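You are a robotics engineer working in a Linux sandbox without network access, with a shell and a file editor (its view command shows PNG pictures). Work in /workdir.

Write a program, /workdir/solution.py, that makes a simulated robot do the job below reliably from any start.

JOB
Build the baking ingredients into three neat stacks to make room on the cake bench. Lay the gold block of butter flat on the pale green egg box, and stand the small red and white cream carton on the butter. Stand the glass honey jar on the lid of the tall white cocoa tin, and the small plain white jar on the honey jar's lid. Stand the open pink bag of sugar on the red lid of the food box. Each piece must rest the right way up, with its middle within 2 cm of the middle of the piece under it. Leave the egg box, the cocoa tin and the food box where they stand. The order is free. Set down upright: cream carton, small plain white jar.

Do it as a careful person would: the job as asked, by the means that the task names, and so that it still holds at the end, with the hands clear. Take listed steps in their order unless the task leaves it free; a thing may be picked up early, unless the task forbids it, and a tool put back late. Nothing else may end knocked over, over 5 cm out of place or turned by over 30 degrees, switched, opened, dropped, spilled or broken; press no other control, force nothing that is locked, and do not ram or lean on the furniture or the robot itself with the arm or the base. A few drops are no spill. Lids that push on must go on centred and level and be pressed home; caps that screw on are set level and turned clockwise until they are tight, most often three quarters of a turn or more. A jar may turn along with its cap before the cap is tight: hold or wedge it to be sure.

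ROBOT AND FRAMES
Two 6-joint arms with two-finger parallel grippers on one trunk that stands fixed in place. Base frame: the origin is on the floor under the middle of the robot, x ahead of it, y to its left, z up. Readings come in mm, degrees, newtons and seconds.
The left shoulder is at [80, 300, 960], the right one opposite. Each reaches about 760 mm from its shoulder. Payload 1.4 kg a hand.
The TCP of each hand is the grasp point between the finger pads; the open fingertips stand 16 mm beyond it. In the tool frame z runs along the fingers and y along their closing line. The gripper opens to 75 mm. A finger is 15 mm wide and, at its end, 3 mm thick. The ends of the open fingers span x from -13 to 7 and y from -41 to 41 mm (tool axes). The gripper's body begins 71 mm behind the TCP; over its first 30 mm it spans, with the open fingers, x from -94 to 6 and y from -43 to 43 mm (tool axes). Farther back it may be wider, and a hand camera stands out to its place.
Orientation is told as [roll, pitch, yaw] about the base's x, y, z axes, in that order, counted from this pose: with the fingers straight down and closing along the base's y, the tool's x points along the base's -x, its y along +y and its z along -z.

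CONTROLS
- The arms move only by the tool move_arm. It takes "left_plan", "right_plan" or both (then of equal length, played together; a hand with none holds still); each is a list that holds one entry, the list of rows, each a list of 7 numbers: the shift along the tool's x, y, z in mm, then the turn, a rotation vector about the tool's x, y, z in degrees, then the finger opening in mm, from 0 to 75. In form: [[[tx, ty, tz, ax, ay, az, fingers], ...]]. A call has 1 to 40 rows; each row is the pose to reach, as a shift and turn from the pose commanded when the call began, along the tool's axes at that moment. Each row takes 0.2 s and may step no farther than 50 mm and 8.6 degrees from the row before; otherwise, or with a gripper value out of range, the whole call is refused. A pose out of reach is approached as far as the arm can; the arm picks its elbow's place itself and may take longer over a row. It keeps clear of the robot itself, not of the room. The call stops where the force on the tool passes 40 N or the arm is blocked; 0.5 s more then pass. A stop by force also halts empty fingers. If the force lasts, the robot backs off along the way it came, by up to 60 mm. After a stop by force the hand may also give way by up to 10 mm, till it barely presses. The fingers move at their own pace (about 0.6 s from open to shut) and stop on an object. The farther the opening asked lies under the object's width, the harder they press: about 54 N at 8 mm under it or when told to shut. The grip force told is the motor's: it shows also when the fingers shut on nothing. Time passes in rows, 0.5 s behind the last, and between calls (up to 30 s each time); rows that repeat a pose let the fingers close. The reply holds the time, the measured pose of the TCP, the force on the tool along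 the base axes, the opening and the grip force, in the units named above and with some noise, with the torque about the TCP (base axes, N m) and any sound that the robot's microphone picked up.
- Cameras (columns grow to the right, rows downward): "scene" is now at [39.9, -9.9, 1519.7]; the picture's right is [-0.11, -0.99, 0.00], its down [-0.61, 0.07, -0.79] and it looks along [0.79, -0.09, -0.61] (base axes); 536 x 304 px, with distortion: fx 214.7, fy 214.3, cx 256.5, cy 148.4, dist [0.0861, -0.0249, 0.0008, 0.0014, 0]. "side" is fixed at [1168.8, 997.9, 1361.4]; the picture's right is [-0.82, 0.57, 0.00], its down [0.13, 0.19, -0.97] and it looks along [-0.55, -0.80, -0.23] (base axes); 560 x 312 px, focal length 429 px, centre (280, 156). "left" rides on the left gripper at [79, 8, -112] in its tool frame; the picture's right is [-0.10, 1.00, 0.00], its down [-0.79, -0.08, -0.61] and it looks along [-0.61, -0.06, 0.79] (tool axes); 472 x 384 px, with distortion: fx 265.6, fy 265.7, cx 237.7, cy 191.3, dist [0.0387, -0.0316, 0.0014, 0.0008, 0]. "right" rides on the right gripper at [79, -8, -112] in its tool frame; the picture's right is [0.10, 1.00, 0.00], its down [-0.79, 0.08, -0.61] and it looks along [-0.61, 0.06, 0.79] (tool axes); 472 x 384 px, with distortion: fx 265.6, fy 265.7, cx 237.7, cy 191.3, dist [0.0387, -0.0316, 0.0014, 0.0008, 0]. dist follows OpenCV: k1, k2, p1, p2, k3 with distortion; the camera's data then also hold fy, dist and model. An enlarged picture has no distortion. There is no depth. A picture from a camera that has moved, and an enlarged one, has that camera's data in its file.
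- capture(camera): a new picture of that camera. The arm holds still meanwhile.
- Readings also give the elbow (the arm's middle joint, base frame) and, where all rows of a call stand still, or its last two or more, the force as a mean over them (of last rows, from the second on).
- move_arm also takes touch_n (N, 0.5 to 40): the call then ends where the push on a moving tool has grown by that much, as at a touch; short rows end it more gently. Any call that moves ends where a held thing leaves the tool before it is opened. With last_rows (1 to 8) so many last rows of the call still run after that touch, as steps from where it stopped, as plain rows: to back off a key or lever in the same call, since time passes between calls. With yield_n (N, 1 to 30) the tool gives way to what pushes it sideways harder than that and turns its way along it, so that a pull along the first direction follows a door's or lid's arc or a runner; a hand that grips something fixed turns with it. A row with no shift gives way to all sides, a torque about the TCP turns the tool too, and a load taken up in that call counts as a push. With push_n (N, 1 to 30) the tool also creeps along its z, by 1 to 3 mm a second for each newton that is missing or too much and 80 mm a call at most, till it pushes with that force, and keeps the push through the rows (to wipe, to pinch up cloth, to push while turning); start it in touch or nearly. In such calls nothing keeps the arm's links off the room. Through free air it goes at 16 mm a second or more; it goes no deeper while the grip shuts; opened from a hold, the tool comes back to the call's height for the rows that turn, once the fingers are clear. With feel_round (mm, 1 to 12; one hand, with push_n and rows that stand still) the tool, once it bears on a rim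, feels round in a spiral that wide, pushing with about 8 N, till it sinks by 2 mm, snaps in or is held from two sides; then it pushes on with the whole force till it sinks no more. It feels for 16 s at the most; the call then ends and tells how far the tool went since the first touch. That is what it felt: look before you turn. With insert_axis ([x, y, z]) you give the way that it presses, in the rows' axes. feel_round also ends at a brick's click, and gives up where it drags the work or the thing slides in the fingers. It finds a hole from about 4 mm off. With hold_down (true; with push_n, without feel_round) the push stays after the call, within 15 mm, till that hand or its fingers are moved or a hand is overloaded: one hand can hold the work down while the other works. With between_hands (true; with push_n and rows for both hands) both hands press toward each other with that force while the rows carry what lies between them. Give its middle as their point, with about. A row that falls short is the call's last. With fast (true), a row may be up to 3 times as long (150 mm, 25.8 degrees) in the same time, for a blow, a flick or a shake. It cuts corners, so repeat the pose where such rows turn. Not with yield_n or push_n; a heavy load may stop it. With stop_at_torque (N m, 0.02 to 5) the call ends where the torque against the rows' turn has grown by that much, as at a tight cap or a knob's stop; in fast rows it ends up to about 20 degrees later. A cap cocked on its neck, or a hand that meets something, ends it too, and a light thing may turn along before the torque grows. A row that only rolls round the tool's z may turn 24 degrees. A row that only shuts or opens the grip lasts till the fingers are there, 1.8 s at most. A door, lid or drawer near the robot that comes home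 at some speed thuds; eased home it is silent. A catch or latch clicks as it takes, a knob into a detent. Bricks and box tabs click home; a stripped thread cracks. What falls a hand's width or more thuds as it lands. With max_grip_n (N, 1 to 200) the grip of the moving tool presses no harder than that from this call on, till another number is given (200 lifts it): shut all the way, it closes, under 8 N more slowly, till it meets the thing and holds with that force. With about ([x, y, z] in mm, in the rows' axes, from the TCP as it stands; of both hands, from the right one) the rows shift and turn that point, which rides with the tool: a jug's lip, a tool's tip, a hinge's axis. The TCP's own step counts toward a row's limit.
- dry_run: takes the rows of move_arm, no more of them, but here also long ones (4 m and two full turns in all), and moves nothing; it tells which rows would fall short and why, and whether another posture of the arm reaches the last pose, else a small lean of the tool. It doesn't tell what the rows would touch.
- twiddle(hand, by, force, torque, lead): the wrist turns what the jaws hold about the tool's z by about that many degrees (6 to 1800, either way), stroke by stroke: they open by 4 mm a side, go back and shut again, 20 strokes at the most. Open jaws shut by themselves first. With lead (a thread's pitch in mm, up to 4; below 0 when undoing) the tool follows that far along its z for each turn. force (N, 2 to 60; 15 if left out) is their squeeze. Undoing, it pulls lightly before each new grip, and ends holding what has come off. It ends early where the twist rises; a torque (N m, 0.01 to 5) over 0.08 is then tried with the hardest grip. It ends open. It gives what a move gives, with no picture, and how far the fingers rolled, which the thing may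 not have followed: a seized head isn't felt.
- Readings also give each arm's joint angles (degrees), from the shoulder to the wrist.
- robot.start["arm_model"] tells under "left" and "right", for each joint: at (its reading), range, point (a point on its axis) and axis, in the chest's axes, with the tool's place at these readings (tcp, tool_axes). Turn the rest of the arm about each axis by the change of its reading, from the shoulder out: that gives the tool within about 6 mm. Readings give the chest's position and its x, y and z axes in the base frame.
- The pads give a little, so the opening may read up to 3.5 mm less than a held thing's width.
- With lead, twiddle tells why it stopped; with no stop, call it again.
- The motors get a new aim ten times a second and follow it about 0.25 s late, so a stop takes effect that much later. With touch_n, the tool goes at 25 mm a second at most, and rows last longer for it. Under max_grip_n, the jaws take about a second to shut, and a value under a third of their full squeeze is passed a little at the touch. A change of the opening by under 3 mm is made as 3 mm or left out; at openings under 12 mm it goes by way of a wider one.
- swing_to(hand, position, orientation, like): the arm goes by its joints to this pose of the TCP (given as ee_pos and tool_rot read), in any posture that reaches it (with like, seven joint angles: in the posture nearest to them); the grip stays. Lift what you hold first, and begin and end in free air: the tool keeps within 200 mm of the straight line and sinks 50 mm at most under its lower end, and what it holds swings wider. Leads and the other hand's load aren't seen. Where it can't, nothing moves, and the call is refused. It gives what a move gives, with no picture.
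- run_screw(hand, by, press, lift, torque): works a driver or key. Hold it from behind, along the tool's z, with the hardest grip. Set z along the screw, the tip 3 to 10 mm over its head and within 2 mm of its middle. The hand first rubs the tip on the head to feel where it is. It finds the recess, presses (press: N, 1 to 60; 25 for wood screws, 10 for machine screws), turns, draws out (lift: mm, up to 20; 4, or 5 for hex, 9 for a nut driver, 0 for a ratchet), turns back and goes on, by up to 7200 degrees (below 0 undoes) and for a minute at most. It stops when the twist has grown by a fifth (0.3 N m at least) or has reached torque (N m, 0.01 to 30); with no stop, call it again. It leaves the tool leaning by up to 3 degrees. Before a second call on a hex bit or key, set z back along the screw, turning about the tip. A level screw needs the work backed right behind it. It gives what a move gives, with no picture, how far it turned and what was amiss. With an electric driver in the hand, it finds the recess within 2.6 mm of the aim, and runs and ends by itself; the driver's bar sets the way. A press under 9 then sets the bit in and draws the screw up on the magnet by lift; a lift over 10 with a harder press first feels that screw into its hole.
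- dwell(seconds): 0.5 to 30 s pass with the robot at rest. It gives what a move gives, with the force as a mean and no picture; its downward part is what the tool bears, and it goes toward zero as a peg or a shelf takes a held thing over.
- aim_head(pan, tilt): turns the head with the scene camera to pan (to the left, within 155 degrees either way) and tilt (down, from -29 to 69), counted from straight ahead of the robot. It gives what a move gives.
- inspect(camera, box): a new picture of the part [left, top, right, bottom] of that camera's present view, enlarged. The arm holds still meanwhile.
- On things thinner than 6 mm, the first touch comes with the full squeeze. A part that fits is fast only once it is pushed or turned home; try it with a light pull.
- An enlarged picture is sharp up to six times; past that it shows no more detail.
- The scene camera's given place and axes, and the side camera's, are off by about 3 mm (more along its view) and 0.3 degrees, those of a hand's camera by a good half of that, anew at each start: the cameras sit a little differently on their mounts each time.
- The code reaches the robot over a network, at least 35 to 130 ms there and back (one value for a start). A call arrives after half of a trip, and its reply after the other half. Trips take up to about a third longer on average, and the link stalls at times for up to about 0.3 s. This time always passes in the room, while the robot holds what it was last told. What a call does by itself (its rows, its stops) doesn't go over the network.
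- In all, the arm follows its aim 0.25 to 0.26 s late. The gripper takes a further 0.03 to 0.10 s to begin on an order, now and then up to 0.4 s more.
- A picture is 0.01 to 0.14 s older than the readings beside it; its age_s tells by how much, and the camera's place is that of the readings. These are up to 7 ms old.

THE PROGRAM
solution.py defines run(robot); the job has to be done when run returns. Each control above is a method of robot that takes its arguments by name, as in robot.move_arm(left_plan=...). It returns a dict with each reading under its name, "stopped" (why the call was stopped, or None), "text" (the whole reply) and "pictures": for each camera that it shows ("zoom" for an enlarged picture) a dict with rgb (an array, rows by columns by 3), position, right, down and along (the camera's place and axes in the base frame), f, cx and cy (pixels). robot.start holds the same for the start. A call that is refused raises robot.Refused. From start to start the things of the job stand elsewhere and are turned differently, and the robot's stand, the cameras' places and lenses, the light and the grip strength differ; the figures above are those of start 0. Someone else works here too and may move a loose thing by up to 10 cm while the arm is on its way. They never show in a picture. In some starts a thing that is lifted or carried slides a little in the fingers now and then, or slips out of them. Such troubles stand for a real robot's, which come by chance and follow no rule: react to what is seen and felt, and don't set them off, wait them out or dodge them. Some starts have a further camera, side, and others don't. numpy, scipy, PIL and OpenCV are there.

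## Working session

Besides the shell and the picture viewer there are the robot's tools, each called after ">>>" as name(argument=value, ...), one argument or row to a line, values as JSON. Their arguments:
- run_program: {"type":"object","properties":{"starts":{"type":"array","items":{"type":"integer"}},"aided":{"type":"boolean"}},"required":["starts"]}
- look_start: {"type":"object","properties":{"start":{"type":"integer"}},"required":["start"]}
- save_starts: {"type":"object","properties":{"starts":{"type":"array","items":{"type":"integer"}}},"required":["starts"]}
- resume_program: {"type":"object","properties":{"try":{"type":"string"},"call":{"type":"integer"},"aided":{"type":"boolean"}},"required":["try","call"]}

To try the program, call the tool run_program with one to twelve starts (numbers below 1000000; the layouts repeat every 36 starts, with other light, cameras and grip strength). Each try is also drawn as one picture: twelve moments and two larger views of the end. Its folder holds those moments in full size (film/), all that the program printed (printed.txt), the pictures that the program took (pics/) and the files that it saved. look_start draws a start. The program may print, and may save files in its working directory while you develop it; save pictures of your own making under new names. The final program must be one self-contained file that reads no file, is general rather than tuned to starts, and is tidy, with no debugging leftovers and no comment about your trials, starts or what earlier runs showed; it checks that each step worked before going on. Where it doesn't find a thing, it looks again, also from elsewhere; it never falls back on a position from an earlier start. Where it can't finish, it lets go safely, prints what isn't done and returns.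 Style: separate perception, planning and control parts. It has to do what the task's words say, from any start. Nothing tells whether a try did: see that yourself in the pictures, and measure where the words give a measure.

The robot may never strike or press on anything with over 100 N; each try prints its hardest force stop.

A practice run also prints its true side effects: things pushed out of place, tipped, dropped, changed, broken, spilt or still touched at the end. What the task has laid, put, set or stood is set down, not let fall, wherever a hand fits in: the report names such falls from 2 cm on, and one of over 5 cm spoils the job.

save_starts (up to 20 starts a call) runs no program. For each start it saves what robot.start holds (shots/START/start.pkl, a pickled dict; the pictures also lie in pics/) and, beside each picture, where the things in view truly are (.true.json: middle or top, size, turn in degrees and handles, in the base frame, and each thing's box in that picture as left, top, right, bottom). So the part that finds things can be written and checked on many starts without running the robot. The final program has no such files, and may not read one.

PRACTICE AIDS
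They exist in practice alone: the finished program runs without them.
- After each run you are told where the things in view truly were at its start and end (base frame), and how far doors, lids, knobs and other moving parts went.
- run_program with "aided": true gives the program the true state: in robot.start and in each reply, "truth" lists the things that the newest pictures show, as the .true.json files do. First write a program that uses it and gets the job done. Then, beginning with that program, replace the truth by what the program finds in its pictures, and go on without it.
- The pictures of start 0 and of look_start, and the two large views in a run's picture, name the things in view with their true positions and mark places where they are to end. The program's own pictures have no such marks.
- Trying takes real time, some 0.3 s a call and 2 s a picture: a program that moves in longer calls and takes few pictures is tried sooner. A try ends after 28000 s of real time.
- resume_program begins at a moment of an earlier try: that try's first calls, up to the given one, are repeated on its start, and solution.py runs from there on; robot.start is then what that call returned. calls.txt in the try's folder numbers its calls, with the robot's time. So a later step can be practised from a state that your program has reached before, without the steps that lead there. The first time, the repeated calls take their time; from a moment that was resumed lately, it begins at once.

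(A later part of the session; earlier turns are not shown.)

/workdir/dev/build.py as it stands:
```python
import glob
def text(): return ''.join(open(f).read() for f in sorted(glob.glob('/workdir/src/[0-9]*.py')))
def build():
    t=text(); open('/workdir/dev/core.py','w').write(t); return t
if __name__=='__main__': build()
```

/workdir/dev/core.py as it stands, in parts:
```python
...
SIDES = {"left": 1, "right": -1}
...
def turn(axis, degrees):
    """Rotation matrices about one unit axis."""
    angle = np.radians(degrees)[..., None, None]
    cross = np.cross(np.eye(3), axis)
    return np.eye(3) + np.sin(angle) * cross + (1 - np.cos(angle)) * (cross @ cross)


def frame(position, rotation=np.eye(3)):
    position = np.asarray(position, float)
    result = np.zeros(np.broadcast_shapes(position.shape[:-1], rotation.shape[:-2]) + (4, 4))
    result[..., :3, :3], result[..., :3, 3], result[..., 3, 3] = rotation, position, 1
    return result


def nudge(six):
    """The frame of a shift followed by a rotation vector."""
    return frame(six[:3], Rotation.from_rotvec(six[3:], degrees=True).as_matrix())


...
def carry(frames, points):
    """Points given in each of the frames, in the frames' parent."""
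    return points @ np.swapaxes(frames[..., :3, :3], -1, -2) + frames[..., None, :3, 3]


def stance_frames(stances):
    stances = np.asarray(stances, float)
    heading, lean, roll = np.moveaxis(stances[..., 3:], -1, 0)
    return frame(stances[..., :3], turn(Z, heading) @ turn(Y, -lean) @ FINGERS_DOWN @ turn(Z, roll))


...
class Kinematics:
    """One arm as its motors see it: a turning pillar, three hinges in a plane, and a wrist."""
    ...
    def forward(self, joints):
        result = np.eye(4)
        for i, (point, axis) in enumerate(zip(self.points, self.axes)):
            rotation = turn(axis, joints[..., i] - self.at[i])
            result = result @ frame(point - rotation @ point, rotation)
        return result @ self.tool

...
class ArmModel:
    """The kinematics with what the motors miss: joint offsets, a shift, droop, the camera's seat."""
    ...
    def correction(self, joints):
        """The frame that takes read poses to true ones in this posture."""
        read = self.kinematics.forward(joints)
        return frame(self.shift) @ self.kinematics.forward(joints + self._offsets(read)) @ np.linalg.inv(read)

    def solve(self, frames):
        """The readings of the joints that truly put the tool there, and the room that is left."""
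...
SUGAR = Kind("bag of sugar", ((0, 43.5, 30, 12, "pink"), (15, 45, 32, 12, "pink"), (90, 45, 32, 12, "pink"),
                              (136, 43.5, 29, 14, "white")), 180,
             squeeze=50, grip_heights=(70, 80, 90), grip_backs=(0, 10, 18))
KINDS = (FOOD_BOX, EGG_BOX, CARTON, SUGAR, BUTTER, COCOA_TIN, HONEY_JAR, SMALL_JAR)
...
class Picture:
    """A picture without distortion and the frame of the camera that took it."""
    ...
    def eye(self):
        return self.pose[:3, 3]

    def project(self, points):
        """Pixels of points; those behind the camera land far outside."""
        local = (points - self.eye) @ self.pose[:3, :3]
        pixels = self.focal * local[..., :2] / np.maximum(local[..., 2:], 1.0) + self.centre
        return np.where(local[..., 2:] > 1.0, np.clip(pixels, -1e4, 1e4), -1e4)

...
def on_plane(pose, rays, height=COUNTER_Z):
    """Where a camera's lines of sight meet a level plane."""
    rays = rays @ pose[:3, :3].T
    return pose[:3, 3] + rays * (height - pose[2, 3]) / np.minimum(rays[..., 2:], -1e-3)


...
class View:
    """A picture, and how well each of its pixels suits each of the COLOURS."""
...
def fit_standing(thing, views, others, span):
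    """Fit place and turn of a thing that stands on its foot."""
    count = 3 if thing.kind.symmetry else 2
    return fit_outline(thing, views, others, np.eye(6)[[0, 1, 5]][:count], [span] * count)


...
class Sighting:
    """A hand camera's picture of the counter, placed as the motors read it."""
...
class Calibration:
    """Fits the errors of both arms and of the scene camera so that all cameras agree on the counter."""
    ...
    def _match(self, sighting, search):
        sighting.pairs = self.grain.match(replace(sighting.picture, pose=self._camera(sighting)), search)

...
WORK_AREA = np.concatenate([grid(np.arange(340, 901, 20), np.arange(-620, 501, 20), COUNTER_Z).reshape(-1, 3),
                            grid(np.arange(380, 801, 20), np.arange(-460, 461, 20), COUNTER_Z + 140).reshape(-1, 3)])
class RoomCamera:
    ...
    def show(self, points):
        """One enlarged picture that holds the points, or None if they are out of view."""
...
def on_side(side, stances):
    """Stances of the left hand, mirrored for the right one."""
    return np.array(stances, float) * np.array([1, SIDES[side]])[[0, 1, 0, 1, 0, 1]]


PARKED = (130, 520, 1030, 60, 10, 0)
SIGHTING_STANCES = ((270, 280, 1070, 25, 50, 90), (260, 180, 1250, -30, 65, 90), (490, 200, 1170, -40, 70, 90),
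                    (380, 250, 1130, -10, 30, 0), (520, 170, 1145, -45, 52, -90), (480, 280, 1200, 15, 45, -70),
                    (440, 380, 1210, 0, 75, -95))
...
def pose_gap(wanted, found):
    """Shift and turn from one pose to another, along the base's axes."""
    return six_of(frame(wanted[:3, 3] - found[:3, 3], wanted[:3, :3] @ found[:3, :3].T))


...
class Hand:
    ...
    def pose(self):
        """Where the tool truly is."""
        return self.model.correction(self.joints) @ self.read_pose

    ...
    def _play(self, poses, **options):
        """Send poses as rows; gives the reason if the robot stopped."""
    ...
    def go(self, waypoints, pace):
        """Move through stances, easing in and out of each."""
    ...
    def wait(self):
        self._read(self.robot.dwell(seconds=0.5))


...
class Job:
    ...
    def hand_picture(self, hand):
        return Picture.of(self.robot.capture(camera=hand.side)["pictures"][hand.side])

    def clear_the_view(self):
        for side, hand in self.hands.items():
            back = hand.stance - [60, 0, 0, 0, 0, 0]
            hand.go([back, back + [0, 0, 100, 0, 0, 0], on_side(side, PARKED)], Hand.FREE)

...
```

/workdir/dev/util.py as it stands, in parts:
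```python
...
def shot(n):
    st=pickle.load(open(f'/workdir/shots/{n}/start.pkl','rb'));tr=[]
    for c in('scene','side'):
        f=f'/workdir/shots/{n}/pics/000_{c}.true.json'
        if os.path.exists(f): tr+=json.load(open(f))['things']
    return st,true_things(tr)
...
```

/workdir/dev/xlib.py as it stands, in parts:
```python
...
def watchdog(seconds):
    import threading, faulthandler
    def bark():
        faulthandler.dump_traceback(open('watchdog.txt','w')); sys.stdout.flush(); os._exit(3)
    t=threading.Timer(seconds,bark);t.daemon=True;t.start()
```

View /workdir/tmp/m.png

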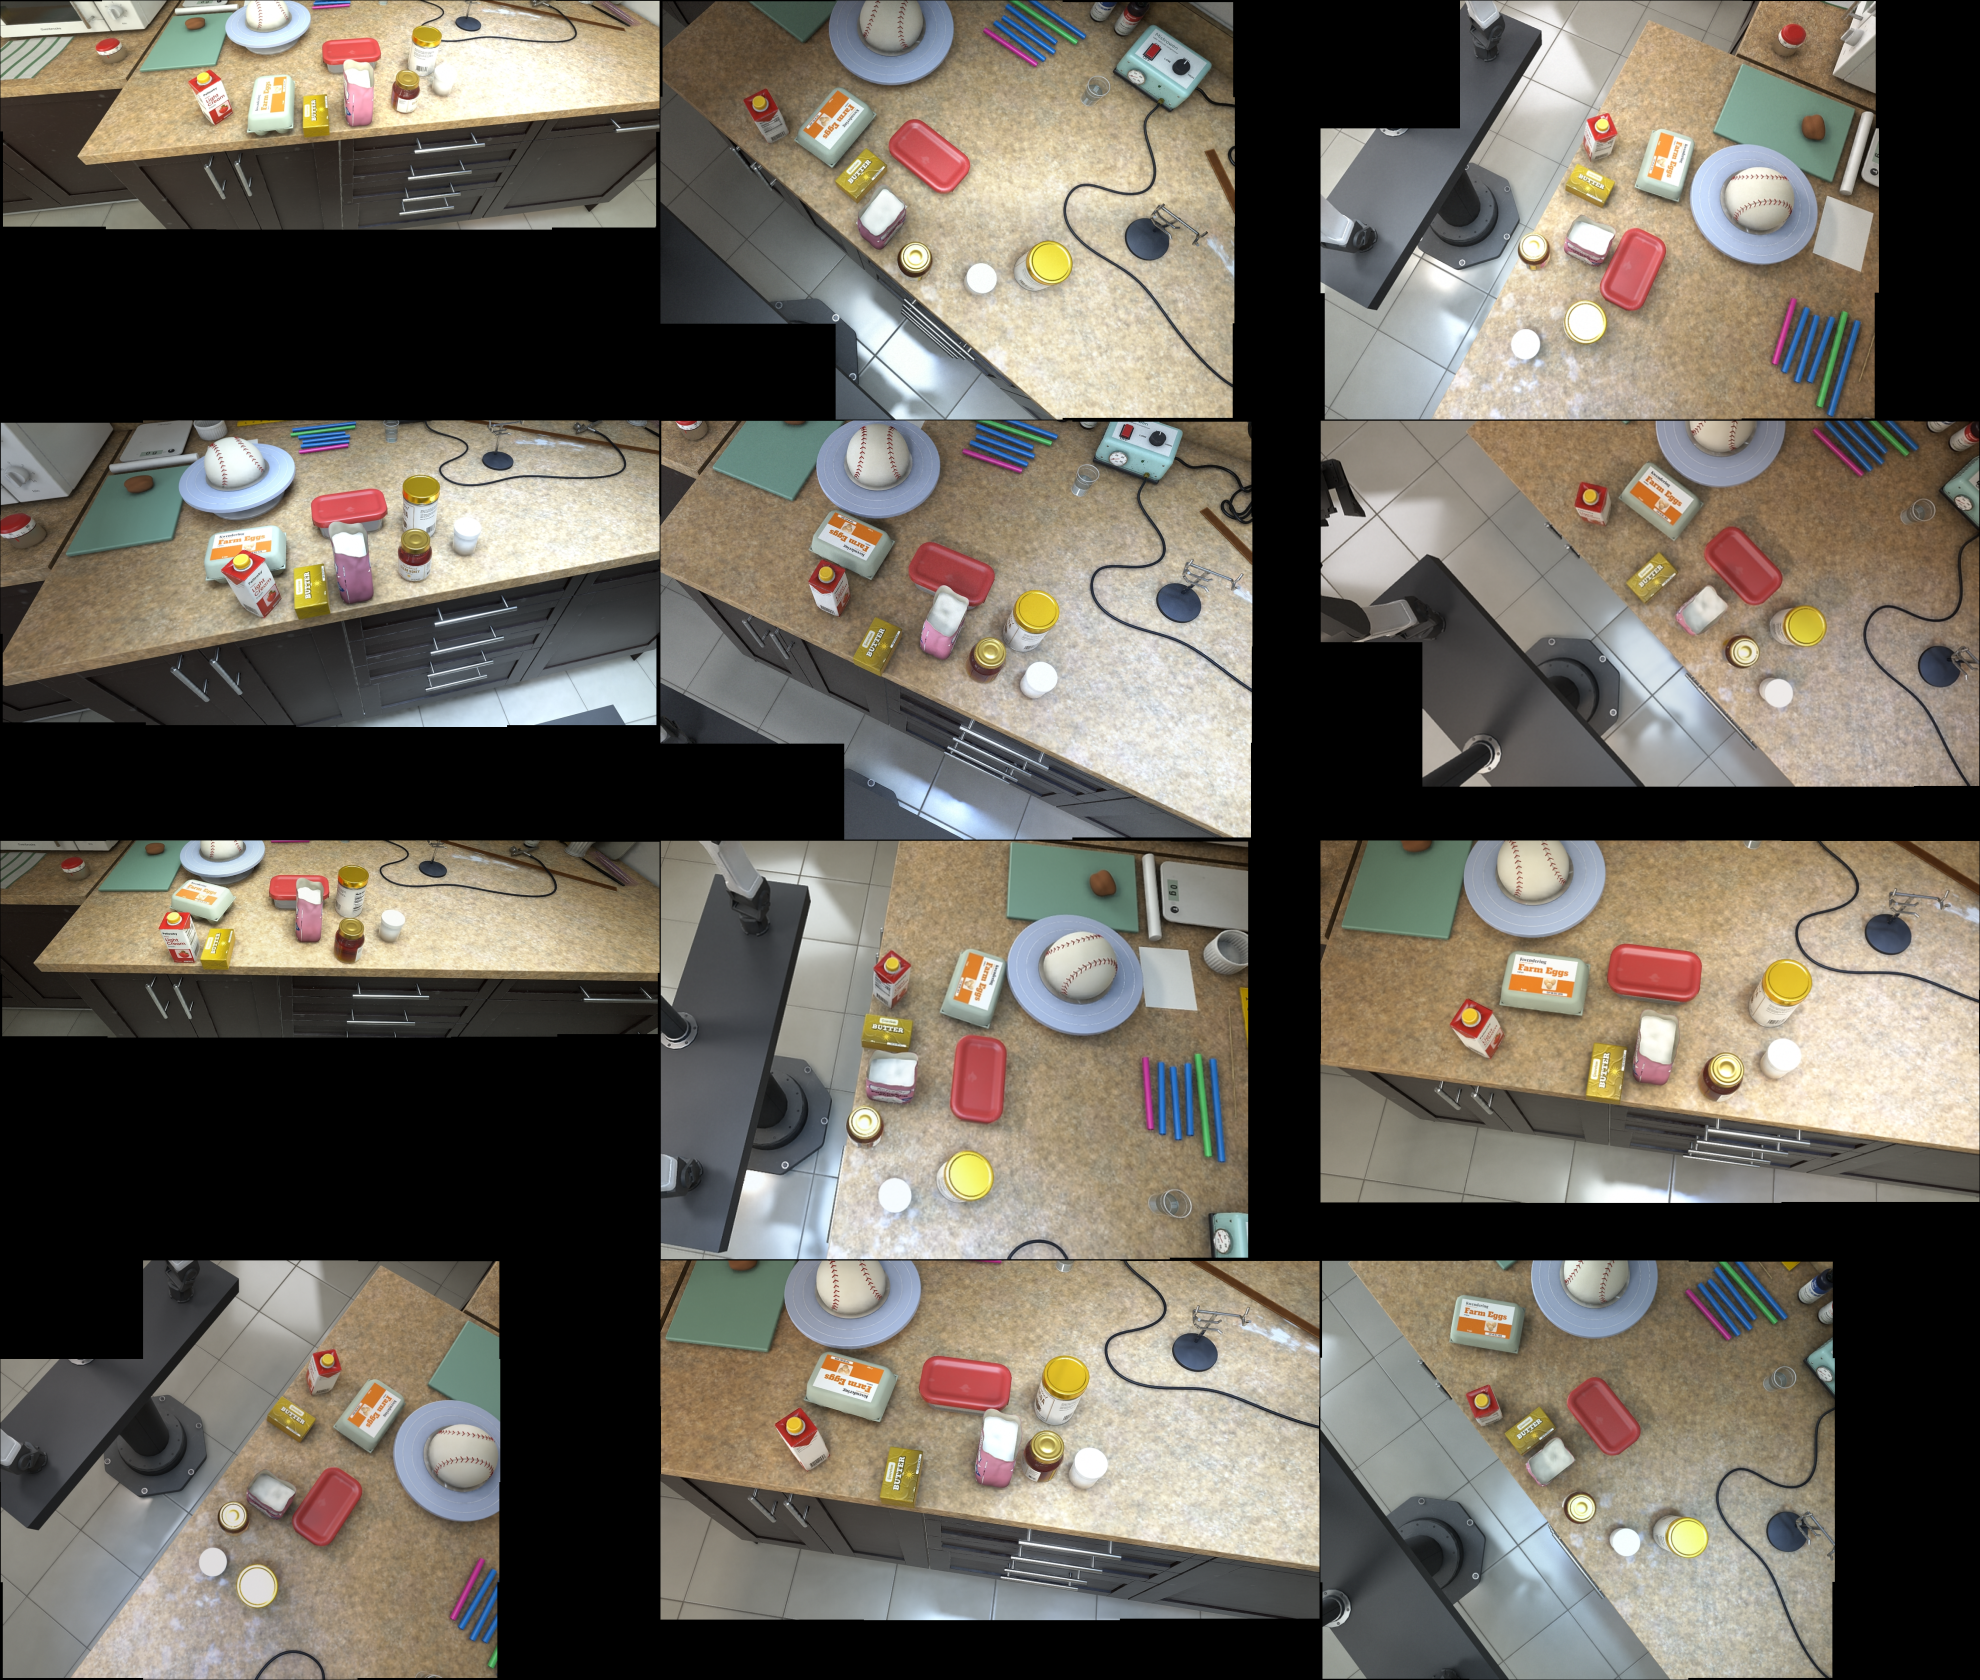

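```bash
cd /workdir; cat > dev/tscene.py <<'E'
from util import *
out={}
for n in range(12):
    d=pickle.load(open(f'/workdir/runs/008_start{n}/data.pkl','rb'));st,T=shot(n)
    pano=Picture(*d['pano']);V=View(pano);F={}
    for k,t in T.items():
        oth=[v for v in T.values() if v.kind!=k]
        f,q,seen=fit_standing(t,[V],oth,14);F[k]=(f,q)
    ks=[k for k in F if k not in(SUGAR,)]
    H=lambda t:t.pose[:3,3]+Z*t.kind.height*.8
    px=pano.project(np.array([H(F[k][0]) for k in ks]));P=np.array([H(T[k]) for k in ks])
    sp=np.array([3,3,30,.3,.3,.3])
    res=lambda e:np.r_[(replace(pano,pose=pano.pose@nudge(e)).project(P)-px).ravel()/.7,e/sp]
    r=least_squares(res,np.zeros(6),loss='soft_l1');out[n]=r.x
    print(n,r.x,'cal',d['errors'][:6],'rms',np.sqrt(np.mean((r.fun[:-6]*.7)**2)).round(2),np.round([F[k][1] for k in KINDS],2))
pickle.dump(out,open('/workdir/tmp/scene_true.pkl','wb'))
E
cd dev; timeout 500 python3 tscene.py
```

```text
0 [ 0.57  0.75 -2.51 -0.2  -0.09 -0.05] cal [ 0.01 -3.01 -9.69 -0.3   0.03 -0.07] rms 0.52 [0.83 0.35 0.56 0.3  0.63 0.49 0.37 0.1 ]
1 [ 0.76 -2.48  0.56  0.21  0.14 -0.22] cal [ 0.6  -0.81 -8.57  0.3   0.   -0.15] rms 0.39 [0.87 0.49 0.5  0.38 0.6  0.42 0.34 0.21]
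2 [-0.65  1.84 -8.81 -0.29 -0.13 -0.21] cal [ -0.72   0.73 -14.07   0.02   0.06  -0.41] rms 0.33 [0.86 0.47 0.52 0.39 0.8  0.5  0.24 0.3 ]
3 [ 0.84 -0.62  4.43 -0.38  0.18  0.12] cal [-0.14 -1.88 -7.46 -0.57  0.18 -0.05] rms 0.5 [0.67 0.38 0.5  0.29 0.66 0.5  0.43 0.12]
4 [-0.95  1.51 -2.57 -0.23 -0.11 -0.04] cal [ 0.15 -0.91 -7.07 -0.17 -0.38 -0.27] rms 0.44 [0.76 0.56 0.51 0.35 0.57 0.5  0.25 0.21]
5 [ 0.39 -1.2   4.37  0.21  0.08  0.03] cal [ 0.76 -0.88 -5.33  0.29  0.22  0.16] rms 0.38 [0.78 0.39 0.59 0.31 0.62 0.58 0.26 0.36]
6 [ 0.09  1.05  0.21 -0.16 -0.15  0.09] cal [ 0.25 -3.12 -9.98 -0.56 -0.17  0.08] rms 0.38 [0.87 0.39 0.56 0.31 0.73 0.49 0.36 0.26]
7 [-1.03 -0.43  2.67  0.1  -0.09  0.23] cal [ 0.89  1.68 -8.5   0.55 -0.14  0.11] rms 0.32 [0.86 0.53 0.53 0.48 0.76 0.62 0.28 0.23]
8 [ 0.02 -0.9  -2.24  0.21  0.1  -0.06] cal [  0.12  -0.72 -11.9   -0.07   0.04  -0.08] rms 0.65 [0.87 0.45 0.49 0.2  0.6  0.37 0.31 0.17]
9 [ 0.18  0.74 -4.65 -0.2  -0.13  0.04] cal [  0.25  -0.62 -24.95  -0.4    0.05  -0.04] rms 0.39 [0.77 0.45 0.45 0.27 0.66 0.5  0.22 0.47]
10 [ 0.99 -0.41 -0.88  0.15  0.02 -0.23] cal [  1.27  -1.09 -12.01   0.23   0.04  -0.08] rms 0.49 [0.85 0.56 0.54 0.23 0.59 0.5  0.33 0.15]
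11 [ 0.22 -0.13 -1.08 -0.06  0.05 -0.02] cal [ 0.46  1.07 -9.53  0.02 -0.29  0.02] rms 0.47 [0.78 0.52 0.53 0.34 0.56 0.5  0.37 0.34]
```

```bash
cd /workdir; cat > dev/tpnp.py <<'E'
from util import *
S=pickle.load(open('/workdir/tmp/scene_true.pkl','rb'));out=[]
for n in range(12):
    d=pickle.load(open(f'/workdir/runs/008_start{n}/data.pkl','rb'));st,T=shot(n)
    chest=frame(st['chest position'],np.array(st['chest axes']).T)
    K={s:Kinematics(st['arm_model'][s],chest) for s in SIDES}
    pano=Picture(*d['pano']);cal=Calibration(K,pano);cal.errors=d['errors'].copy()
    for i,(side,q,p) in enumerate(d['sight']):
        s=Sighting(side,q,Picture(*p));cal._match(s,8)
        if s.pairs.shape[1]<30: continue
        P=on_plane(pano.pose@nudge(S[n]),s.pairs[0]);px=s.pairs[1,:,:2]
        def res(e):
            l=carry(np.linalg.inv(s.picture.pose@nudge(e)),P);return (s.picture.focal*(l[:,:2]/l[:,2:]-px)).ravel()
        r=least_squares(res,np.zeros(6),loss='soft_l1',f_scale=.3)
        cov=np.linalg.inv(r.jac.T@r.jac)*r.fun.var()
        out.append(dict(n=n,i=i%7,side=side,q=q,read=s.picture.pose,true=s.picture.pose@nudge(r.x),rms=r.fun.std(),sd=np.sqrt(np.diag(cov)),P=P,px=px,f=s.picture.focal,K=K[side],res=r.fun.reshape(-1,2),rays0=s.pairs[0],scene=pano.pose))
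pickle.dump(out,open('/workdir/tmp/pnp.pkl','wb'))
for side in SIDES:
  for i in range(7):
    O=[o for o in out if o['i']==i and o['side']==side];G=np.array([pose_gap(o['true'],o['read']) for o in O])
    print(side,i,len(O),'mean',G.mean(0),'sd',G.std(0),'rms %.2f'%np.mean([o['rms'] for o in O]),np.median([o['sd'] for o in O],0)[[2,3]])
E
cd dev; timeout 500 python3 tpnp.py
```

```text
left 0 7 mean [ 0.9  -0.65  1.79  2.14 -0.5  -0.7 ] sd [3.73 2.49 3.   1.9  1.07 0.98] rms 0.19 [0.14 0.03]
left 1 10 mean [-4.67  0.29 -0.21  0.73 -1.14  0.17] sd [ 6.41  3.4  12.26  2.57  1.28  1.02] rms 0.21 [0.55 0.05]
left 2 7 mean [-1.77 -3.28 -1.19  1.29 -0.02  0.52] sd [4.45 3.83 5.65 1.84 1.75 0.61] rms 0.20 [0.29 0.03]
left 3 6 mean [-0.65 -1.01 -1.41  1.44 -0.28 -0.78] sd [1.95 3.05 1.56 1.6  1.77 1.21] rms 0.22 [0.15 0.03]
left 4 6 mean [-0.19 -5.69 -5.14  1.98 -0.31 -0.09] sd [3.22 5.18 5.14 2.12 1.55 0.84] rms 0.16 [0.23 0.02]
left 5 5 mean [-1.18 -0.19 -5.79  1.38  0.81 -0.48] sd [3.26 2.73 3.99 1.72 1.24 0.83] rms 0.15 [0.15 0.04]
left 6 3 mean [ 0.33 -0.72 -4.3   0.6   0.01  0.34] sd [1.79 0.63 2.67 1.5  0.63 0.41] rms 0.16 [0.32 0.05]
right 0 9 mean [-0.55  0.1   0.04 -0.76 -0.18  0.17] sd [8.74 3.35 4.02 2.82 2.46 1.3 ] rms 0.25 [0.26 0.04]
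right 1 8 mean [-0.27 -0.37  1.17 -2.2  -0.61  0.43] sd [9.3  3.49 4.79 2.9  1.17 1.13] rms 0.18 [0.33 0.05]
right 2 2 mean [ 5.97  1.77 -8.08 -1.98  1.9   0.09] sd [ 9.69  0.08 10.49  0.23  2.4   0.5 ] rms 0.23 [0.45 0.05]
right 3 10 mean [-2.71  0.67 -1.04 -0.29 -0.14  0.18] sd [3.84 4.4  1.31 1.62 2.4  1.92] rms 0.23 [0.11 0.03]
right 4 7 mean [-1.24  0.98 -2.13 -0.36  0.57  0.24] sd [5.33 4.01 4.25 1.17 2.22 1.62] rms 0.19 [0.11 0.02]
right 5 7 mean [-1.27  0.08 -1.94 -0.07  0.82  0.22] sd [4.43 3.7  8.55 1.49 2.88 1.8 ] rms 0.18 [0.14 0.03]
right 6 6 mean [ 2.18  1.73 -2.87  0.49  0.99 -0.09] sd [8.53 2.77 7.34 1.62 2.33 0.69] rms 0.17 [0.18 0.03]
```

```bash
cd /workdir; sed -i 's/cal._match(s,8)/cal._match(s,28)/' dev/tpnp.py; cd dev; timeout 500 python3 tpnp.py | cut -c1-12 | tr '\n' ' '; cat > tarm.py <<'E'
from util import *
O=pickle.load(open('/workdir/tmp/pnp.pkl','rb'))
G={}
for o in O: G.setdefault((o['n'],o['side']),[]).append(o)
def cam(o,e):
    M=ArmModel(o['K'],e);return M.correction(o['q'])@o['read']@M.camera_seat
E=[]
for key,os_ in G.items():
    sp=ArmModel.SPREAD
    res=lambda e:np.concatenate([e/sp]+[pose_gap(o['true'],cam(o,e))/np.array([.7,.7,.7,.1,.1,.1]) for o in os_])
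    r=least_squares(res,np.zeros(16));E.append(r.x)
    for o in os_: o['gap']=pose_gap(o['true'],cam(o,r.x))
E=np.array(E)
print()
for s in (0,1): print('mean',E[s::2].mean(0),'\nsd  ',E[s::2].std(0))
for side in SIDES:
  for i in range(7):
    g=np.array([o['gap'] for o in O if o['i']==i and o['side']==side]);print(side,i,len(g),g.mean(0),g.std(0))
E
python3 tarm.py
```

```text
left 0 12 me left 1 11 me left 2 12 me left 3 12 me left 4 12 me left 5 12 me left 6 11 me right 0 12 m right 1 12 m right 2 10 m right 3 12 m right 4 12 m right 5 12 m right 6 11 m 
mean [ 0.49 -0.02 -0.53 -0.05  1.11  0.02 -2.85 -0.66 -2.03 -1.04 -0.48  2.18 -0.04  0.05  0.08  0.08] 
sd   [0.51 0.29 0.65 1.62 1.46 1.97 6.33 2.75 1.96 1.04 1.35 2.6  0.19 0.13 0.13 0.17]
mean [ 0.39  0.21 -0.47  0.14  0.57 -0.18 -1.73 -0.7  -1.67  0.29  0.15 -0.25  0.1  -0.08 -0.07 -0.05] 
sd   [0.34 0.14 0.42 2.24 1.11 1.99 9.09 2.12 1.43 0.99 0.66 1.96 0.07 0.08 0.07 0.09]
left 0 12 [ 0.1  -0.15 -0.76  0.01 -0.04  0.14] [0.96 0.6  0.72 0.16 0.08 0.07]
left 1 11 [-2.02 -0.66  0.56  0.1  -0.55 -0.28] [1.97 0.79 1.44 0.21 0.09 0.09]
left 2 12 [-0.5   0.8   0.17  0.15  0.07 -0.02] [1.55 0.79 0.97 0.07 0.13 0.06]
left 3 12 [-0.14  0.59  0.1  -0.21  0.02 -0.21] [0.7  1.15 0.42 0.11 0.1  0.13]
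left 4 12 [-0.28  0.64 -0.47 -0.04 -0.03 -0.01] [0.88 1.59 1.08 0.18 0.12 0.18]
left 5 12 [-0.06  0.76  0.21 -0.26 -0.07 -0.03] [1.04 1.05 0.67 0.18 0.21 0.19]
left 6 11 [ 2.96 -2.23  0.22 -0.22  0.19  0.32] [4.49 3.39 1.4  0.37 0.59 0.37]
right 0 12 [ 0.75 -0.18 -0.8  -0.07  0.04 -0.16] [0.49 0.58 0.68 0.12 0.1  0.06]
right 1 12 [-1.79 -0.01  0.45 -0.05 -0.55  0.27] [1.12 0.69 0.99 0.2  0.2  0.1 ]
right 2 10 [ 0.58 -0.66  0.8  -0.14  0.18  0.02] [1.52 0.57 1.1  0.12 0.27 0.1 ]
right 3 12 [-0.27  0.32  0.02  0.14  0.01  0.14] [0.29 0.62 0.29 0.07 0.08 0.06]
right 4 12 [ 0.2   0.16 -0.24 -0.04 -0.01 -0.06] [0.47 0.49 0.92 0.07 0.05 0.04]
right 5 12 [ 0.43 -0.48  0.32  0.12  0.06 -0.06] [0.49 0.56 0.44 0.1  0.08 0.05]
right 6 11 [ 0.22  0.81 -0.49  0.31 -0.13 -0.1 ] [0.83 0.9  0.62 0.15 0.1  0.09]
```

```bash
cd /workdir/dev; cat > tarm2.py <<'E'
from util import *
O=pickle.load(open('/workdir/tmp/pnp.pkl','rb'))
O=[o for o in O if not(o['side']=='left' and o['i']==6) and o['sd'][2]<1.0]
G={}
for o in O: G.setdefault((o['n'],o['side']),[]).append(o)
def chain(K,q):
    r=np.eye(4);P=[];A=[]
    for i,(p,a) in enumerate(zip(K.points,K.axes)):
        P.append(carry(r,p[None])[0]);A.append(r[:3,:3]@a);R=turn(a,q[i]-K.at[i]);r=r@frame(p-R@p,R)
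    return np.array(P),np.array(A),r@K.tool
def jac(P,A,p): return np.r_[np.cross(np.radians(A),p-P).T,A.T]
for (n,side),os_ in G.items():
    K=os_[0]['K'];S=on_side(side,[PARKED,*SIGHTING_STANCES]);M=ArmModel(K)
    for o in os_:
        P,A,T=chain(K,o['q']);o['J']=jac(P,A,o['read'][:3,3]);o['T']=T
        tq=lambda c,j:np.r_[(np.cross(c-P,-Z)*A).sum(1)[:j],np.zeros(6-j)]*9.81e-3
        o['tau']=0.7*tq(carry(T,np.array([[-35,0,-110.]]))[0],6)+0.4*tq(P[4],4)+0.35*tq(P[3],3)+1.0*tq((P[2]+P[3])/2,3)+1.4*tq((P[1]+P[2])/2,2)
        o['side_t']=tq(T[:3,3]+T[:3,0]*100,6)[5]
        a,b=S[o['i']],S[o['i']+1];qs=M.solve(stance_frames(np.array([b+(a-b)*.06,b])))[0];o['dir']=np.tanh((qs[1]-qs[0])/.3)
        R=o['read'][:3,:3];o['A']=np.c_[o['J'],np.eye(6)[:,:3],np.block([[R,0*R],[0*R,R]])]
    # Gauss-Newton linearisation point: plain per-arm fit
    def cam(o,e):
        M=ArmModel(K,np.r_[e,-.45]);return M.correction(o['q'])@o['read']@M.camera_seat
    sp=ArmModel.SPREAD[:15]
    e=least_squares(lambda e:np.concatenate([e/sp]+[pose_gap(o['true'],cam(o,e))/np.array([.7,.7,.7,.1,.1,.1]) for o in os_]),np.zeros(15)).x
    for o in os_: o['y']=pose_gap(o['true'],cam(o,e))+o['A']@e
pickle.dump(G,open('/workdir/tmp/arm.pkl','wb'))
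print(np.array([o['tau'] for o in G[0,'right']]))
E
python3 tarm2.py; cat > tarm3.py <<'E'
from util import *
G=pickle.load(open('/workdir/tmp/arm.pkl','rb'))
sp=np.array([.6,.5,.6,2.5,1.5,2,9,4,3,1.5,1.5,2.5,.17,.17,.17]);w=1/np.array([.6,.6,.6,.06,.06,.06])
FE={'tau':lambda o:o['J']*o['tau'],'sign':lambda o:o['J']*np.tanh(o['tau']/.03),'dir':lambda o:o['J']*o['dir'],'gain':lambda o:o['J']*(o['q']-[0,20,100,60,90,0])/100,'const':lambda o:o['A'][:,:9]}
def fit(names,per={},show=True):
    As=[];ys=[];ll=0
    for key,os_ in G.items():
        A=np.vstack([np.hstack([o['A']*sp]+[FE[k](o)*s for k,s in per.items()])*w[:,None] for o in os_]);y=np.concatenate([o['y']*w for o in os_])
        F=np.vstack([np.hstack([FE[k](o) for k in names])*w[:,None] for o in os_])
        C=A@A.T+np.eye(len(y));L=np.linalg.inv(np.linalg.cholesky(C));As.append(L@F);ys.append(L@y);ll+=np.linalg.slogdet(C)[1]
    A=np.vstack(As);y=np.concatenate(ys);H=A.T@A+np.eye(A.shape[1])*.2;x=np.linalg.solve(H,A.T@y);r=y-A@x
    print(names,list(per),'chi2/n %.2f'%np.mean(r**2),'-2ll %.0f'%(r@r+ll))
    if show:
        i=0
        for k in names:
            m=FE[k](os_[0]).shape[1];print('    ',k,x[i:i+m],np.sqrt(np.diag(np.linalg.inv(H)))[i:i+m]);i+=m
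if __name__=='__main__':
    fit(['const'],show=False)
    for k in('tau','sign','dir','gain'): fit(['const',k],show=False)
    fit(['const','tau','sign']);fit(['const','tau','dir']);fit(['const','tau','sign','dir']);fit(['const','tau','sign','dir','gain'])
    for k,s in(('tau',.05),('sign',.05),('dir',.05),('gain',.2)): fit(['const','tau','sign','dir'],{k:s},False)
E
python3 tarm3.py
```

```text
[[ 0.    1.04  5.19  0.5  -0.27  0.05]
 [ 0.   -0.75  4.28  1.06 -0.1   0.06]
 [ 0.    4.22  5.91  1.13  0.06  0.06]
 [ 0.    4.94  4.74  0.68  0.02 -0.  ]
 [ 0.    8.04  5.32  0.84  0.19 -0.05]
 [ 0.    5.63  4.72  0.95 -0.   -0.04]
 [ 0.    3.1   5.78  1.1   0.07 -0.06]]
['const'] [] chi2/n 6.48 -2ll 7468
['const', 'tau'] [] chi2/n 4.73 -2ll 5911
['const', 'sign'] [] chi2/n 5.44 -2ll 6549
['const', 'dir'] [] chi2/n 4.33 -2ll 5555
['const', 'gain'] [] chi2/n 4.57 -2ll 5769
['const', 'tau', 'sign'] [] chi2/n 4.48 -2ll 5689
     const [ 0.28 -0.08 -0.34 -0.27  0.68 -0.22 -2.1  -0.22 -0.57] [0.12 0.11 1.58 1.6  0.3  0.4  1.42 0.77 0.64]
     tau [  0.    -0.     0.1    0.68  -0.37 -10.09] [2.24 0.   0.01 0.04 0.09 1.18]
     sign [ 0.    0.19 -0.34 -0.27  0.04  0.35] [2.24 0.01 1.58 1.6  0.01 0.06]
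['const', 'tau', 'dir'] [] chi2/n 3.52 -2ll 4836
     const [ 0.57  0.25 -1.63 -0.35  0.96  0.01 -1.79 -0.34 -2.61] [0.12 0.11 0.17 0.5  0.3  0.4  1.42 0.77 0.63]
     tau [ 0.   -0.01  0.19  0.75 -0.15 -1.07] [2.24 0.   0.01 0.04 0.06 0.34]
     dir [-0.26  0.24  0.14  0.11 -0.18  0.16] [0.01 0.02 0.01 0.01 0.01 0.02]
['const', 'tau', 'sign', 'dir'] [] chi2/n 3.29 -2ll 4633
     const [ 0.58  0.14 -0.31 -0.34  0.95  0.03 -1.87 -0.3  -1.42] [0.12 0.11 1.58 1.6  0.3  0.4  1.42 0.77 0.65]
     tau [  0.    -0.04   0.07   0.73  -0.53 -12.24] [2.24 0.   0.02 0.04 0.1  1.25]
     sign [ 0.    0.19 -0.31 -0.34  0.07  0.64] [2.24 0.02 1.58 1.6  0.01 0.07]
     dir [-0.27  0.22  0.06  0.04 -0.19  0.18] [0.01 0.02 0.02 0.01 0.01 0.02]
['const', 'tau', 'sign', 'dir', 'gain'] [] chi2/n 2.53 -2ll 3961
     const [ 0.35 -4.83  2.78 -1.01  0.95 -0.04 -1.83 -0.34  3.03] [0.13 0.42 1.6  1.6  0.3  0.4  1.42 0.77 0.76]
     tau [  0.     0.54  -0.82   0.8    0.92 -19.61] [2.24 0.05 0.06 0.08 0.21 1.37]
     sign [ 0.    0.34  2.78 -1.01 -0.13  0.71] [2.24 0.03 1.6  1.6  0.04 0.07]
     dir [-0.4   0.13 -0.04  0.01 -0.23  0.19] [0.01 0.02 0.03 0.01 0.01 0.02]
     gain [ 0.8  -7.58  0.42 -0.65  0.29 -0.52] [0.06 0.66 0.13 0.11 0.2  0.05]
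['const', 'tau', 'sign', 'dir'] ['tau'] chi2/n 2.99 -2ll 4469
['const', 'tau', 'sign', 'dir'] ['sign'] chi2/n 2.80 -2ll 4285
['const', 'tau', 'sign', 'dir'] ['dir'] chi2/n 2.86 -2ll 4423
['const', 'tau', 'sign', 'dir'] ['gain'] chi2/n 2.49 -2ll 4142
```

```bash
cd /workdir; cat > solution.py <<'E'
import sys,pickle,time,json; sys.path.insert(0,'/workdir/dev')
from core import *
from xlib import watchdog
np.set_printoptions(linewidth=200,suppress=True,precision=2)
def run(robot):
    sys.stdout=open('log.txt','w',buffering=1);watchdog(1500)
    job=Job(robot);job.clear_the_view()
    pano=job.scene.show(WORK_AREA);P=lambda p:(p.rgb,p.pose,p.focal,p.centre,p.valid)
    rec=[];h=job.hands['right'];K=h.model.kinematics;rng=np.random.default_rng(5)
    def snap(tag,prev):
        h.wait();rec.append(dict(tag=tag,q=h.joints,prev=prev,read=h.read_pose,cmd=h.command,pic=P(job.hand_picture(h))))
    base=np.array([480,-330,1140,-15,38,0.]);h.go([base],h.FREE);q0=h.model.solve(stance_frames(base))[0]
    for j,amp in((0,1),(4,2),(5,2),(1,1),(3,2)):
        for d in(-3,-.5,0,.5,0,-.4,-.8,-1.2,-1.8,-1.2,-.8,-.4,0) if j==0 else (-3,0,1.5,0,-1,-2):
            prev=h.joints;h._play([K.forward(q0+np.eye(6)[j]*d*amp)]*2);snap(('step',j,d*amp),prev)
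    n=0
    for attempt in range(400):
        if n>=26: break
        lean=rng.uniform(30,88);s=np.array([rng.uniform(270,640),-rng.uniform(200,520),rng.uniform(1140,1240),rng.uniform(-35,35),lean,(rng.choice([-1,1])*rng.uniform(65,105) if lean>50 else rng.uniform(-70,70))])
        via=s+rng.uniform(-1,1,6)*[35,35,15,8,6,8]
        path=np.r_[np.linspace(h.stance,via,15),np.linspace(via,s,4)];F=stance_frames(path)
        if h.model.solve(F)[1].min()<15 or carry(F,np.array([[85,0,-120.],[-90,75,-65],[-90,-75,-65],[0,41,16],[0,-41,16]]))[...,2].min()<1090: continue
        look=F[-1,:3,:3]@[-.25,0,.97]
        if look[2]>-.25 and lean<50 or F[-1,1,0]<0 and lean>50: continue
        h.go([via],h.FREE);prev=h.joints;h.go([s],h.FREE);snap(('rand',n),prev);n+=1
    pickle.dump(dict(pano=P(pano),rec=rec),open('data.pkl','wb'));print(n)
E
timeout 200 python3 dev/mock.py 0; cat tmp/log.txt
```

```text
26mock done 165 107.59999999999991 0.7290549278259277
```

>>> run_program(
  starts=[4,8,10],
)

```text
start 4: the program ran to its end; ended at 247 s after 229 calls; force stops 0; side effects: none; picture: runs/009_start4/film.png
truly, at the start (base frame, mm): butter pack middle [414.0, 31.0, 930.0], turned 0.0 degrees; egg box middle [593.0, 184.0, 945.0], turned 88.0 degrees; light cream carton middle [469.0, 164.0, 976.0], turned 1.0 degrees; honey jar middle [472.0, -175.0, 958.0], turned 88.0 degrees; lid middle [574.0, -221.0, 1030.0], turned -166.0 degrees; small jar middle [480.0, -280.0, 943.0], turned -90.0 degrees; lid middle [472.0, -175.0, 1002.0], turned 88.0 degrees; bag of sugar middle [494.0, -73.0, 979.0], turned 0.0 degrees; lid middle [610.0, -40.0, 969.0], turned -90.0 degrees; jar lid middle [480.0, -280.0, 973.0], turned -90.0 degrees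; lid middle [469.0, 164.0, 1041.0], turned 1.0 degrees; cocoa tin middle [574.0, -221.0, 973.0], turned -166.0 degrees; top tool unit drawer middle [612.0, -285.0, 780.0], slid to 0.0 (shut 0.0, open 475.0); second tool unit drawer middle [612.0, -285.0, 636.0], slid to 0.0 (shut 0.0, open 475.0); food box middle [610.0, -40.0, 940.0], turned -90.0 degrees; right tin cupboard door middle [414.0, 166.0, 511.0], turned to 0.0 degrees (shut 0.0, open 108.0)
truly, at the end (base frame, mm): butter pack middle [414.0, 31.0, 930.0], turned 0.0 degrees; egg box middle [593.0, 184.0, 945.0], turned 88.0 degrees; light cream carton middle [469.0, 164.0, 976.0], turned 1.0 degrees; honey jar middle [472.0, -175.0, 958.0], turned 88.0 degrees; lid middle [574.0, -221.0, 1030.0], turned -166.0 degrees; small jar middle [480.0, -280.0, 943.0], turned -90.0 degrees; lid middle [472.0, -175.0, 1002.0], turned 88.0 degrees; bag of sugar middle [494.0, -73.0, 979.0], turned 0.0 degrees; lid middle [610.0, -40.0, 969.0], turned -90.0 degrees; jar lid middle [480.0, -280.0, 973.0], turned -90.0 degrees; cocoa tin middle [574.0, -221.0, 973.0], turned -166.0 degrees; food box middle [610.0, -40.0, 940.0], turned -90.0 degrees; airbrush stand middle [785.0, -495.0, 982.0], turned -90.0 degrees; top tool unit drawer middle [612.0, -285.0, 780.0], slid to 0.0 (shut 0.0, open 475.0)
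truly, parts that move: top tool unit drawer slides from 0 (shut) to 475 (open) mm: 0 at the start, 0 to 0 on the way, 0 at the end; second tool unit drawer slides from 0 (shut) to 475 (open) mm: 0 at the start, 0 to 0 on the way, 0 at the end; right tin cupboard door turns from 0 (shut) to 108 (open) degrees: 0 at the start, 0 to 0 on the way, 0 at the end

start 8: the program ran to its end; ended at 229 s after 227 calls; force stops 0; side effects: none; picture: runs/009_start8/film.png
truly, at the start (base frame, mm): butter pack middle [467.0, 22.0, 930.0], turned 0.0 degrees; egg box middle [620.0, 160.0, 945.0], turned -90.0 degrees; light cream carton middle [503.0, 256.0, 976.0], turned -19.0 degrees; honey jar middle [481.0, -178.0, 958.0], turned 6.0 degrees; lid middle [643.0, -266.0, 1030.0], turned 165.0 degrees; small jar middle [530.0, -280.0, 943.0], turned -90.0 degrees; lid middle [481.0, -178.0, 1002.0], turned 6.0 degrees; bag of sugar middle [507.0, -56.0, 979.0], turned 0.0 degrees; lid middle [660.0, -40.0, 969.0], turned -90.0 degrees; jar lid middle [530.0, -280.0, 973.0], turned -90.0 degrees; lid middle [503.0, 256.0, 1041.0], turned -20.0 degrees; cocoa tin middle [643.0, -266.0, 973.0], turned 165.0 degrees; top tool unit drawer middle [662.0, -285.0, 780.0], slid to 0.0 (shut 0.0, open 475.0); right tin cupboard door middle [464.0, 166.0, 511.0], turned to 0.0 degrees (shut 0.0, open 108.0); second tool unit drawer middle [662.0, -285.0, 636.0], slid to 0.0 (shut 0.0, open 475.0); left tin cupboard door middle [464.0, 464.0, 511.0], turned to 0.0 degrees (shut 0.0, open 108.0)
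truly, at the end (base frame, mm): butter pack middle [467.0, 22.0, 930.0], turned 0.0 degrees; egg box middle [620.0, 160.0, 945.0], turned -90.0 degrees; light cream carton middle [503.0, 256.0, 976.0], turned -19.0 degrees; honey jar middle [481.0, -178.0, 958.0], turned 6.0 degrees; lid middle [643.0, -266.0, 1030.0], turned 165.0 degrees; small jar middle [530.0, -280.0, 943.0], turned -90.0 degrees; lid middle [481.0, -178.0, 1002.0], turned 6.0 degrees; bag of sugar middle [507.0, -56.0, 979.0], turned 0.0 degrees; lid middle [660.0, -40.0, 969.0], turned -90.0 degrees; jar lid middle [530.0, -280.0, 973.0], turned -90.0 degrees; cocoa tin middle [643.0, -266.0, 973.0], turned 165.0 degrees; food box middle [660.0, -40.0, 940.0], turned -90.0 degrees; airbrush stand middle [835.0, -495.0, 982.0], turned -90.0 degrees; top tool unit drawer middle [662.0, -285.0, 780.0], slid to 0.0 (shut 0.0, open 475.0)
truly, parts that move: top tool unit drawer slides from 0 (shut) to 475 (open) mm: 0 at the start, 0 to 0 on the way, 0 at the end; right tin cupboard door turns from 0 (shut) to 108 (open) degrees: 0 at the start, 0 to 0 on the way, 0 at the end; second tool unit drawer slides from 0 (shut) to 475 (open) mm: 0 at the start, 0 to 0 on the way, 0 at the end; left tin cupboard door turns from 0 (shut) to 108 (open) degrees: 0 at the start, 0 to 0 on the way, 0 at the end

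start 10: the program ran to its end; ended at 234 s after 227 calls; force stops 0; side effects: none; picture: runs/009_start10/film.png
truly, at the start (base frame, mm): butter pack middle [470.0, 99.0, 930.0], turned 0.0 degrees; egg box middle [632.0, 228.0, 945.0], turned 81.0 degrees; light cream carton middle [497.0, 281.0, 976.0], turned 48.0 degrees; honey jar middle [538.0, -148.0, 958.0], turned 172.0 degrees; lid middle [665.0, -167.0, 1030.0], turned -162.0 degrees; small jar middle [530.0, -230.0, 943.0], turned -90.0 degrees; lid middle [538.0, -148.0, 1002.0], turned 172.0 degrees; bag of sugar middle [527.0, -64.0, 979.0], turned 0.0 degrees; lid middle [660.0, 10.0, 969.0], turned -90.0 degrees; lid middle [497.0, 281.0, 1041.0], turned 48.0 degrees; jar lid middle [530.0, -230.0, 973.0], turned -90.0 degrees; top tool unit drawer middle [662.0, -235.0, 780.0], slid to 0.0 (shut 0.0, open 475.0); cocoa tin middle [665.0, -167.0, 973.0], turned -162.0 degrees; right tin cupboard door middle [464.0, 216.0, 511.0], turned to 0.0 degrees (shut 0.0, open 108.0); second tool unit drawer middle [662.0, -235.0, 636.0], slid to 0.0 (shut 0.0, open 475.0)
truly, at the end (base frame, mm): butter pack middle [470.0, 99.0, 930.0], turned 0.0 degrees; egg box middle [632.0, 228.0, 945.0], turned 81.0 degrees; light cream carton middle [497.0, 281.0, 976.0], turned 48.0 degrees; honey jar middle [538.0, -148.0, 958.0], turned 172.0 degrees; lid middle [665.0, -167.0, 1030.0], turned -162.0 degrees; small jar middle [530.0, -230.0, 943.0], turned -90.0 degrees; lid middle [538.0, -148.0, 1002.0], turned 172.0 degrees; bag of sugar middle [527.0, -64.0, 979.0], turned 0.0 degrees; lid middle [660.0, 10.0, 969.0], turned -90.0 degrees; jar lid middle [530.0, -230.0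, 973.0], turned -90.0 degrees; cocoa tin middle [665.0, -167.0, 973.0], turned -162.0 degrees; airbrush stand middle [835.0, -445.0, 982.0], turned -90.0 degrees; lid middle [497.0, 281.0, 1041.0], turned 48.0 degrees; food box middle [660.0, 10.0, 940.0], turned -90.0 degrees
truly, parts that move: top tool unit drawer slides from 0 (shut) to 475 (open) mm: 0 at the start, 0 to 0 on the way, 0 at the end; right tin cupboard door turns from 0 (shut) to 108 (open) degrees: 0 at the start, 0 to 0 on the way, 0 at the end; second tool unit drawer slides from 0 (shut) to 475 (open) mm: 0 at the start, 0 to 0 on the way, 0 at the end
```

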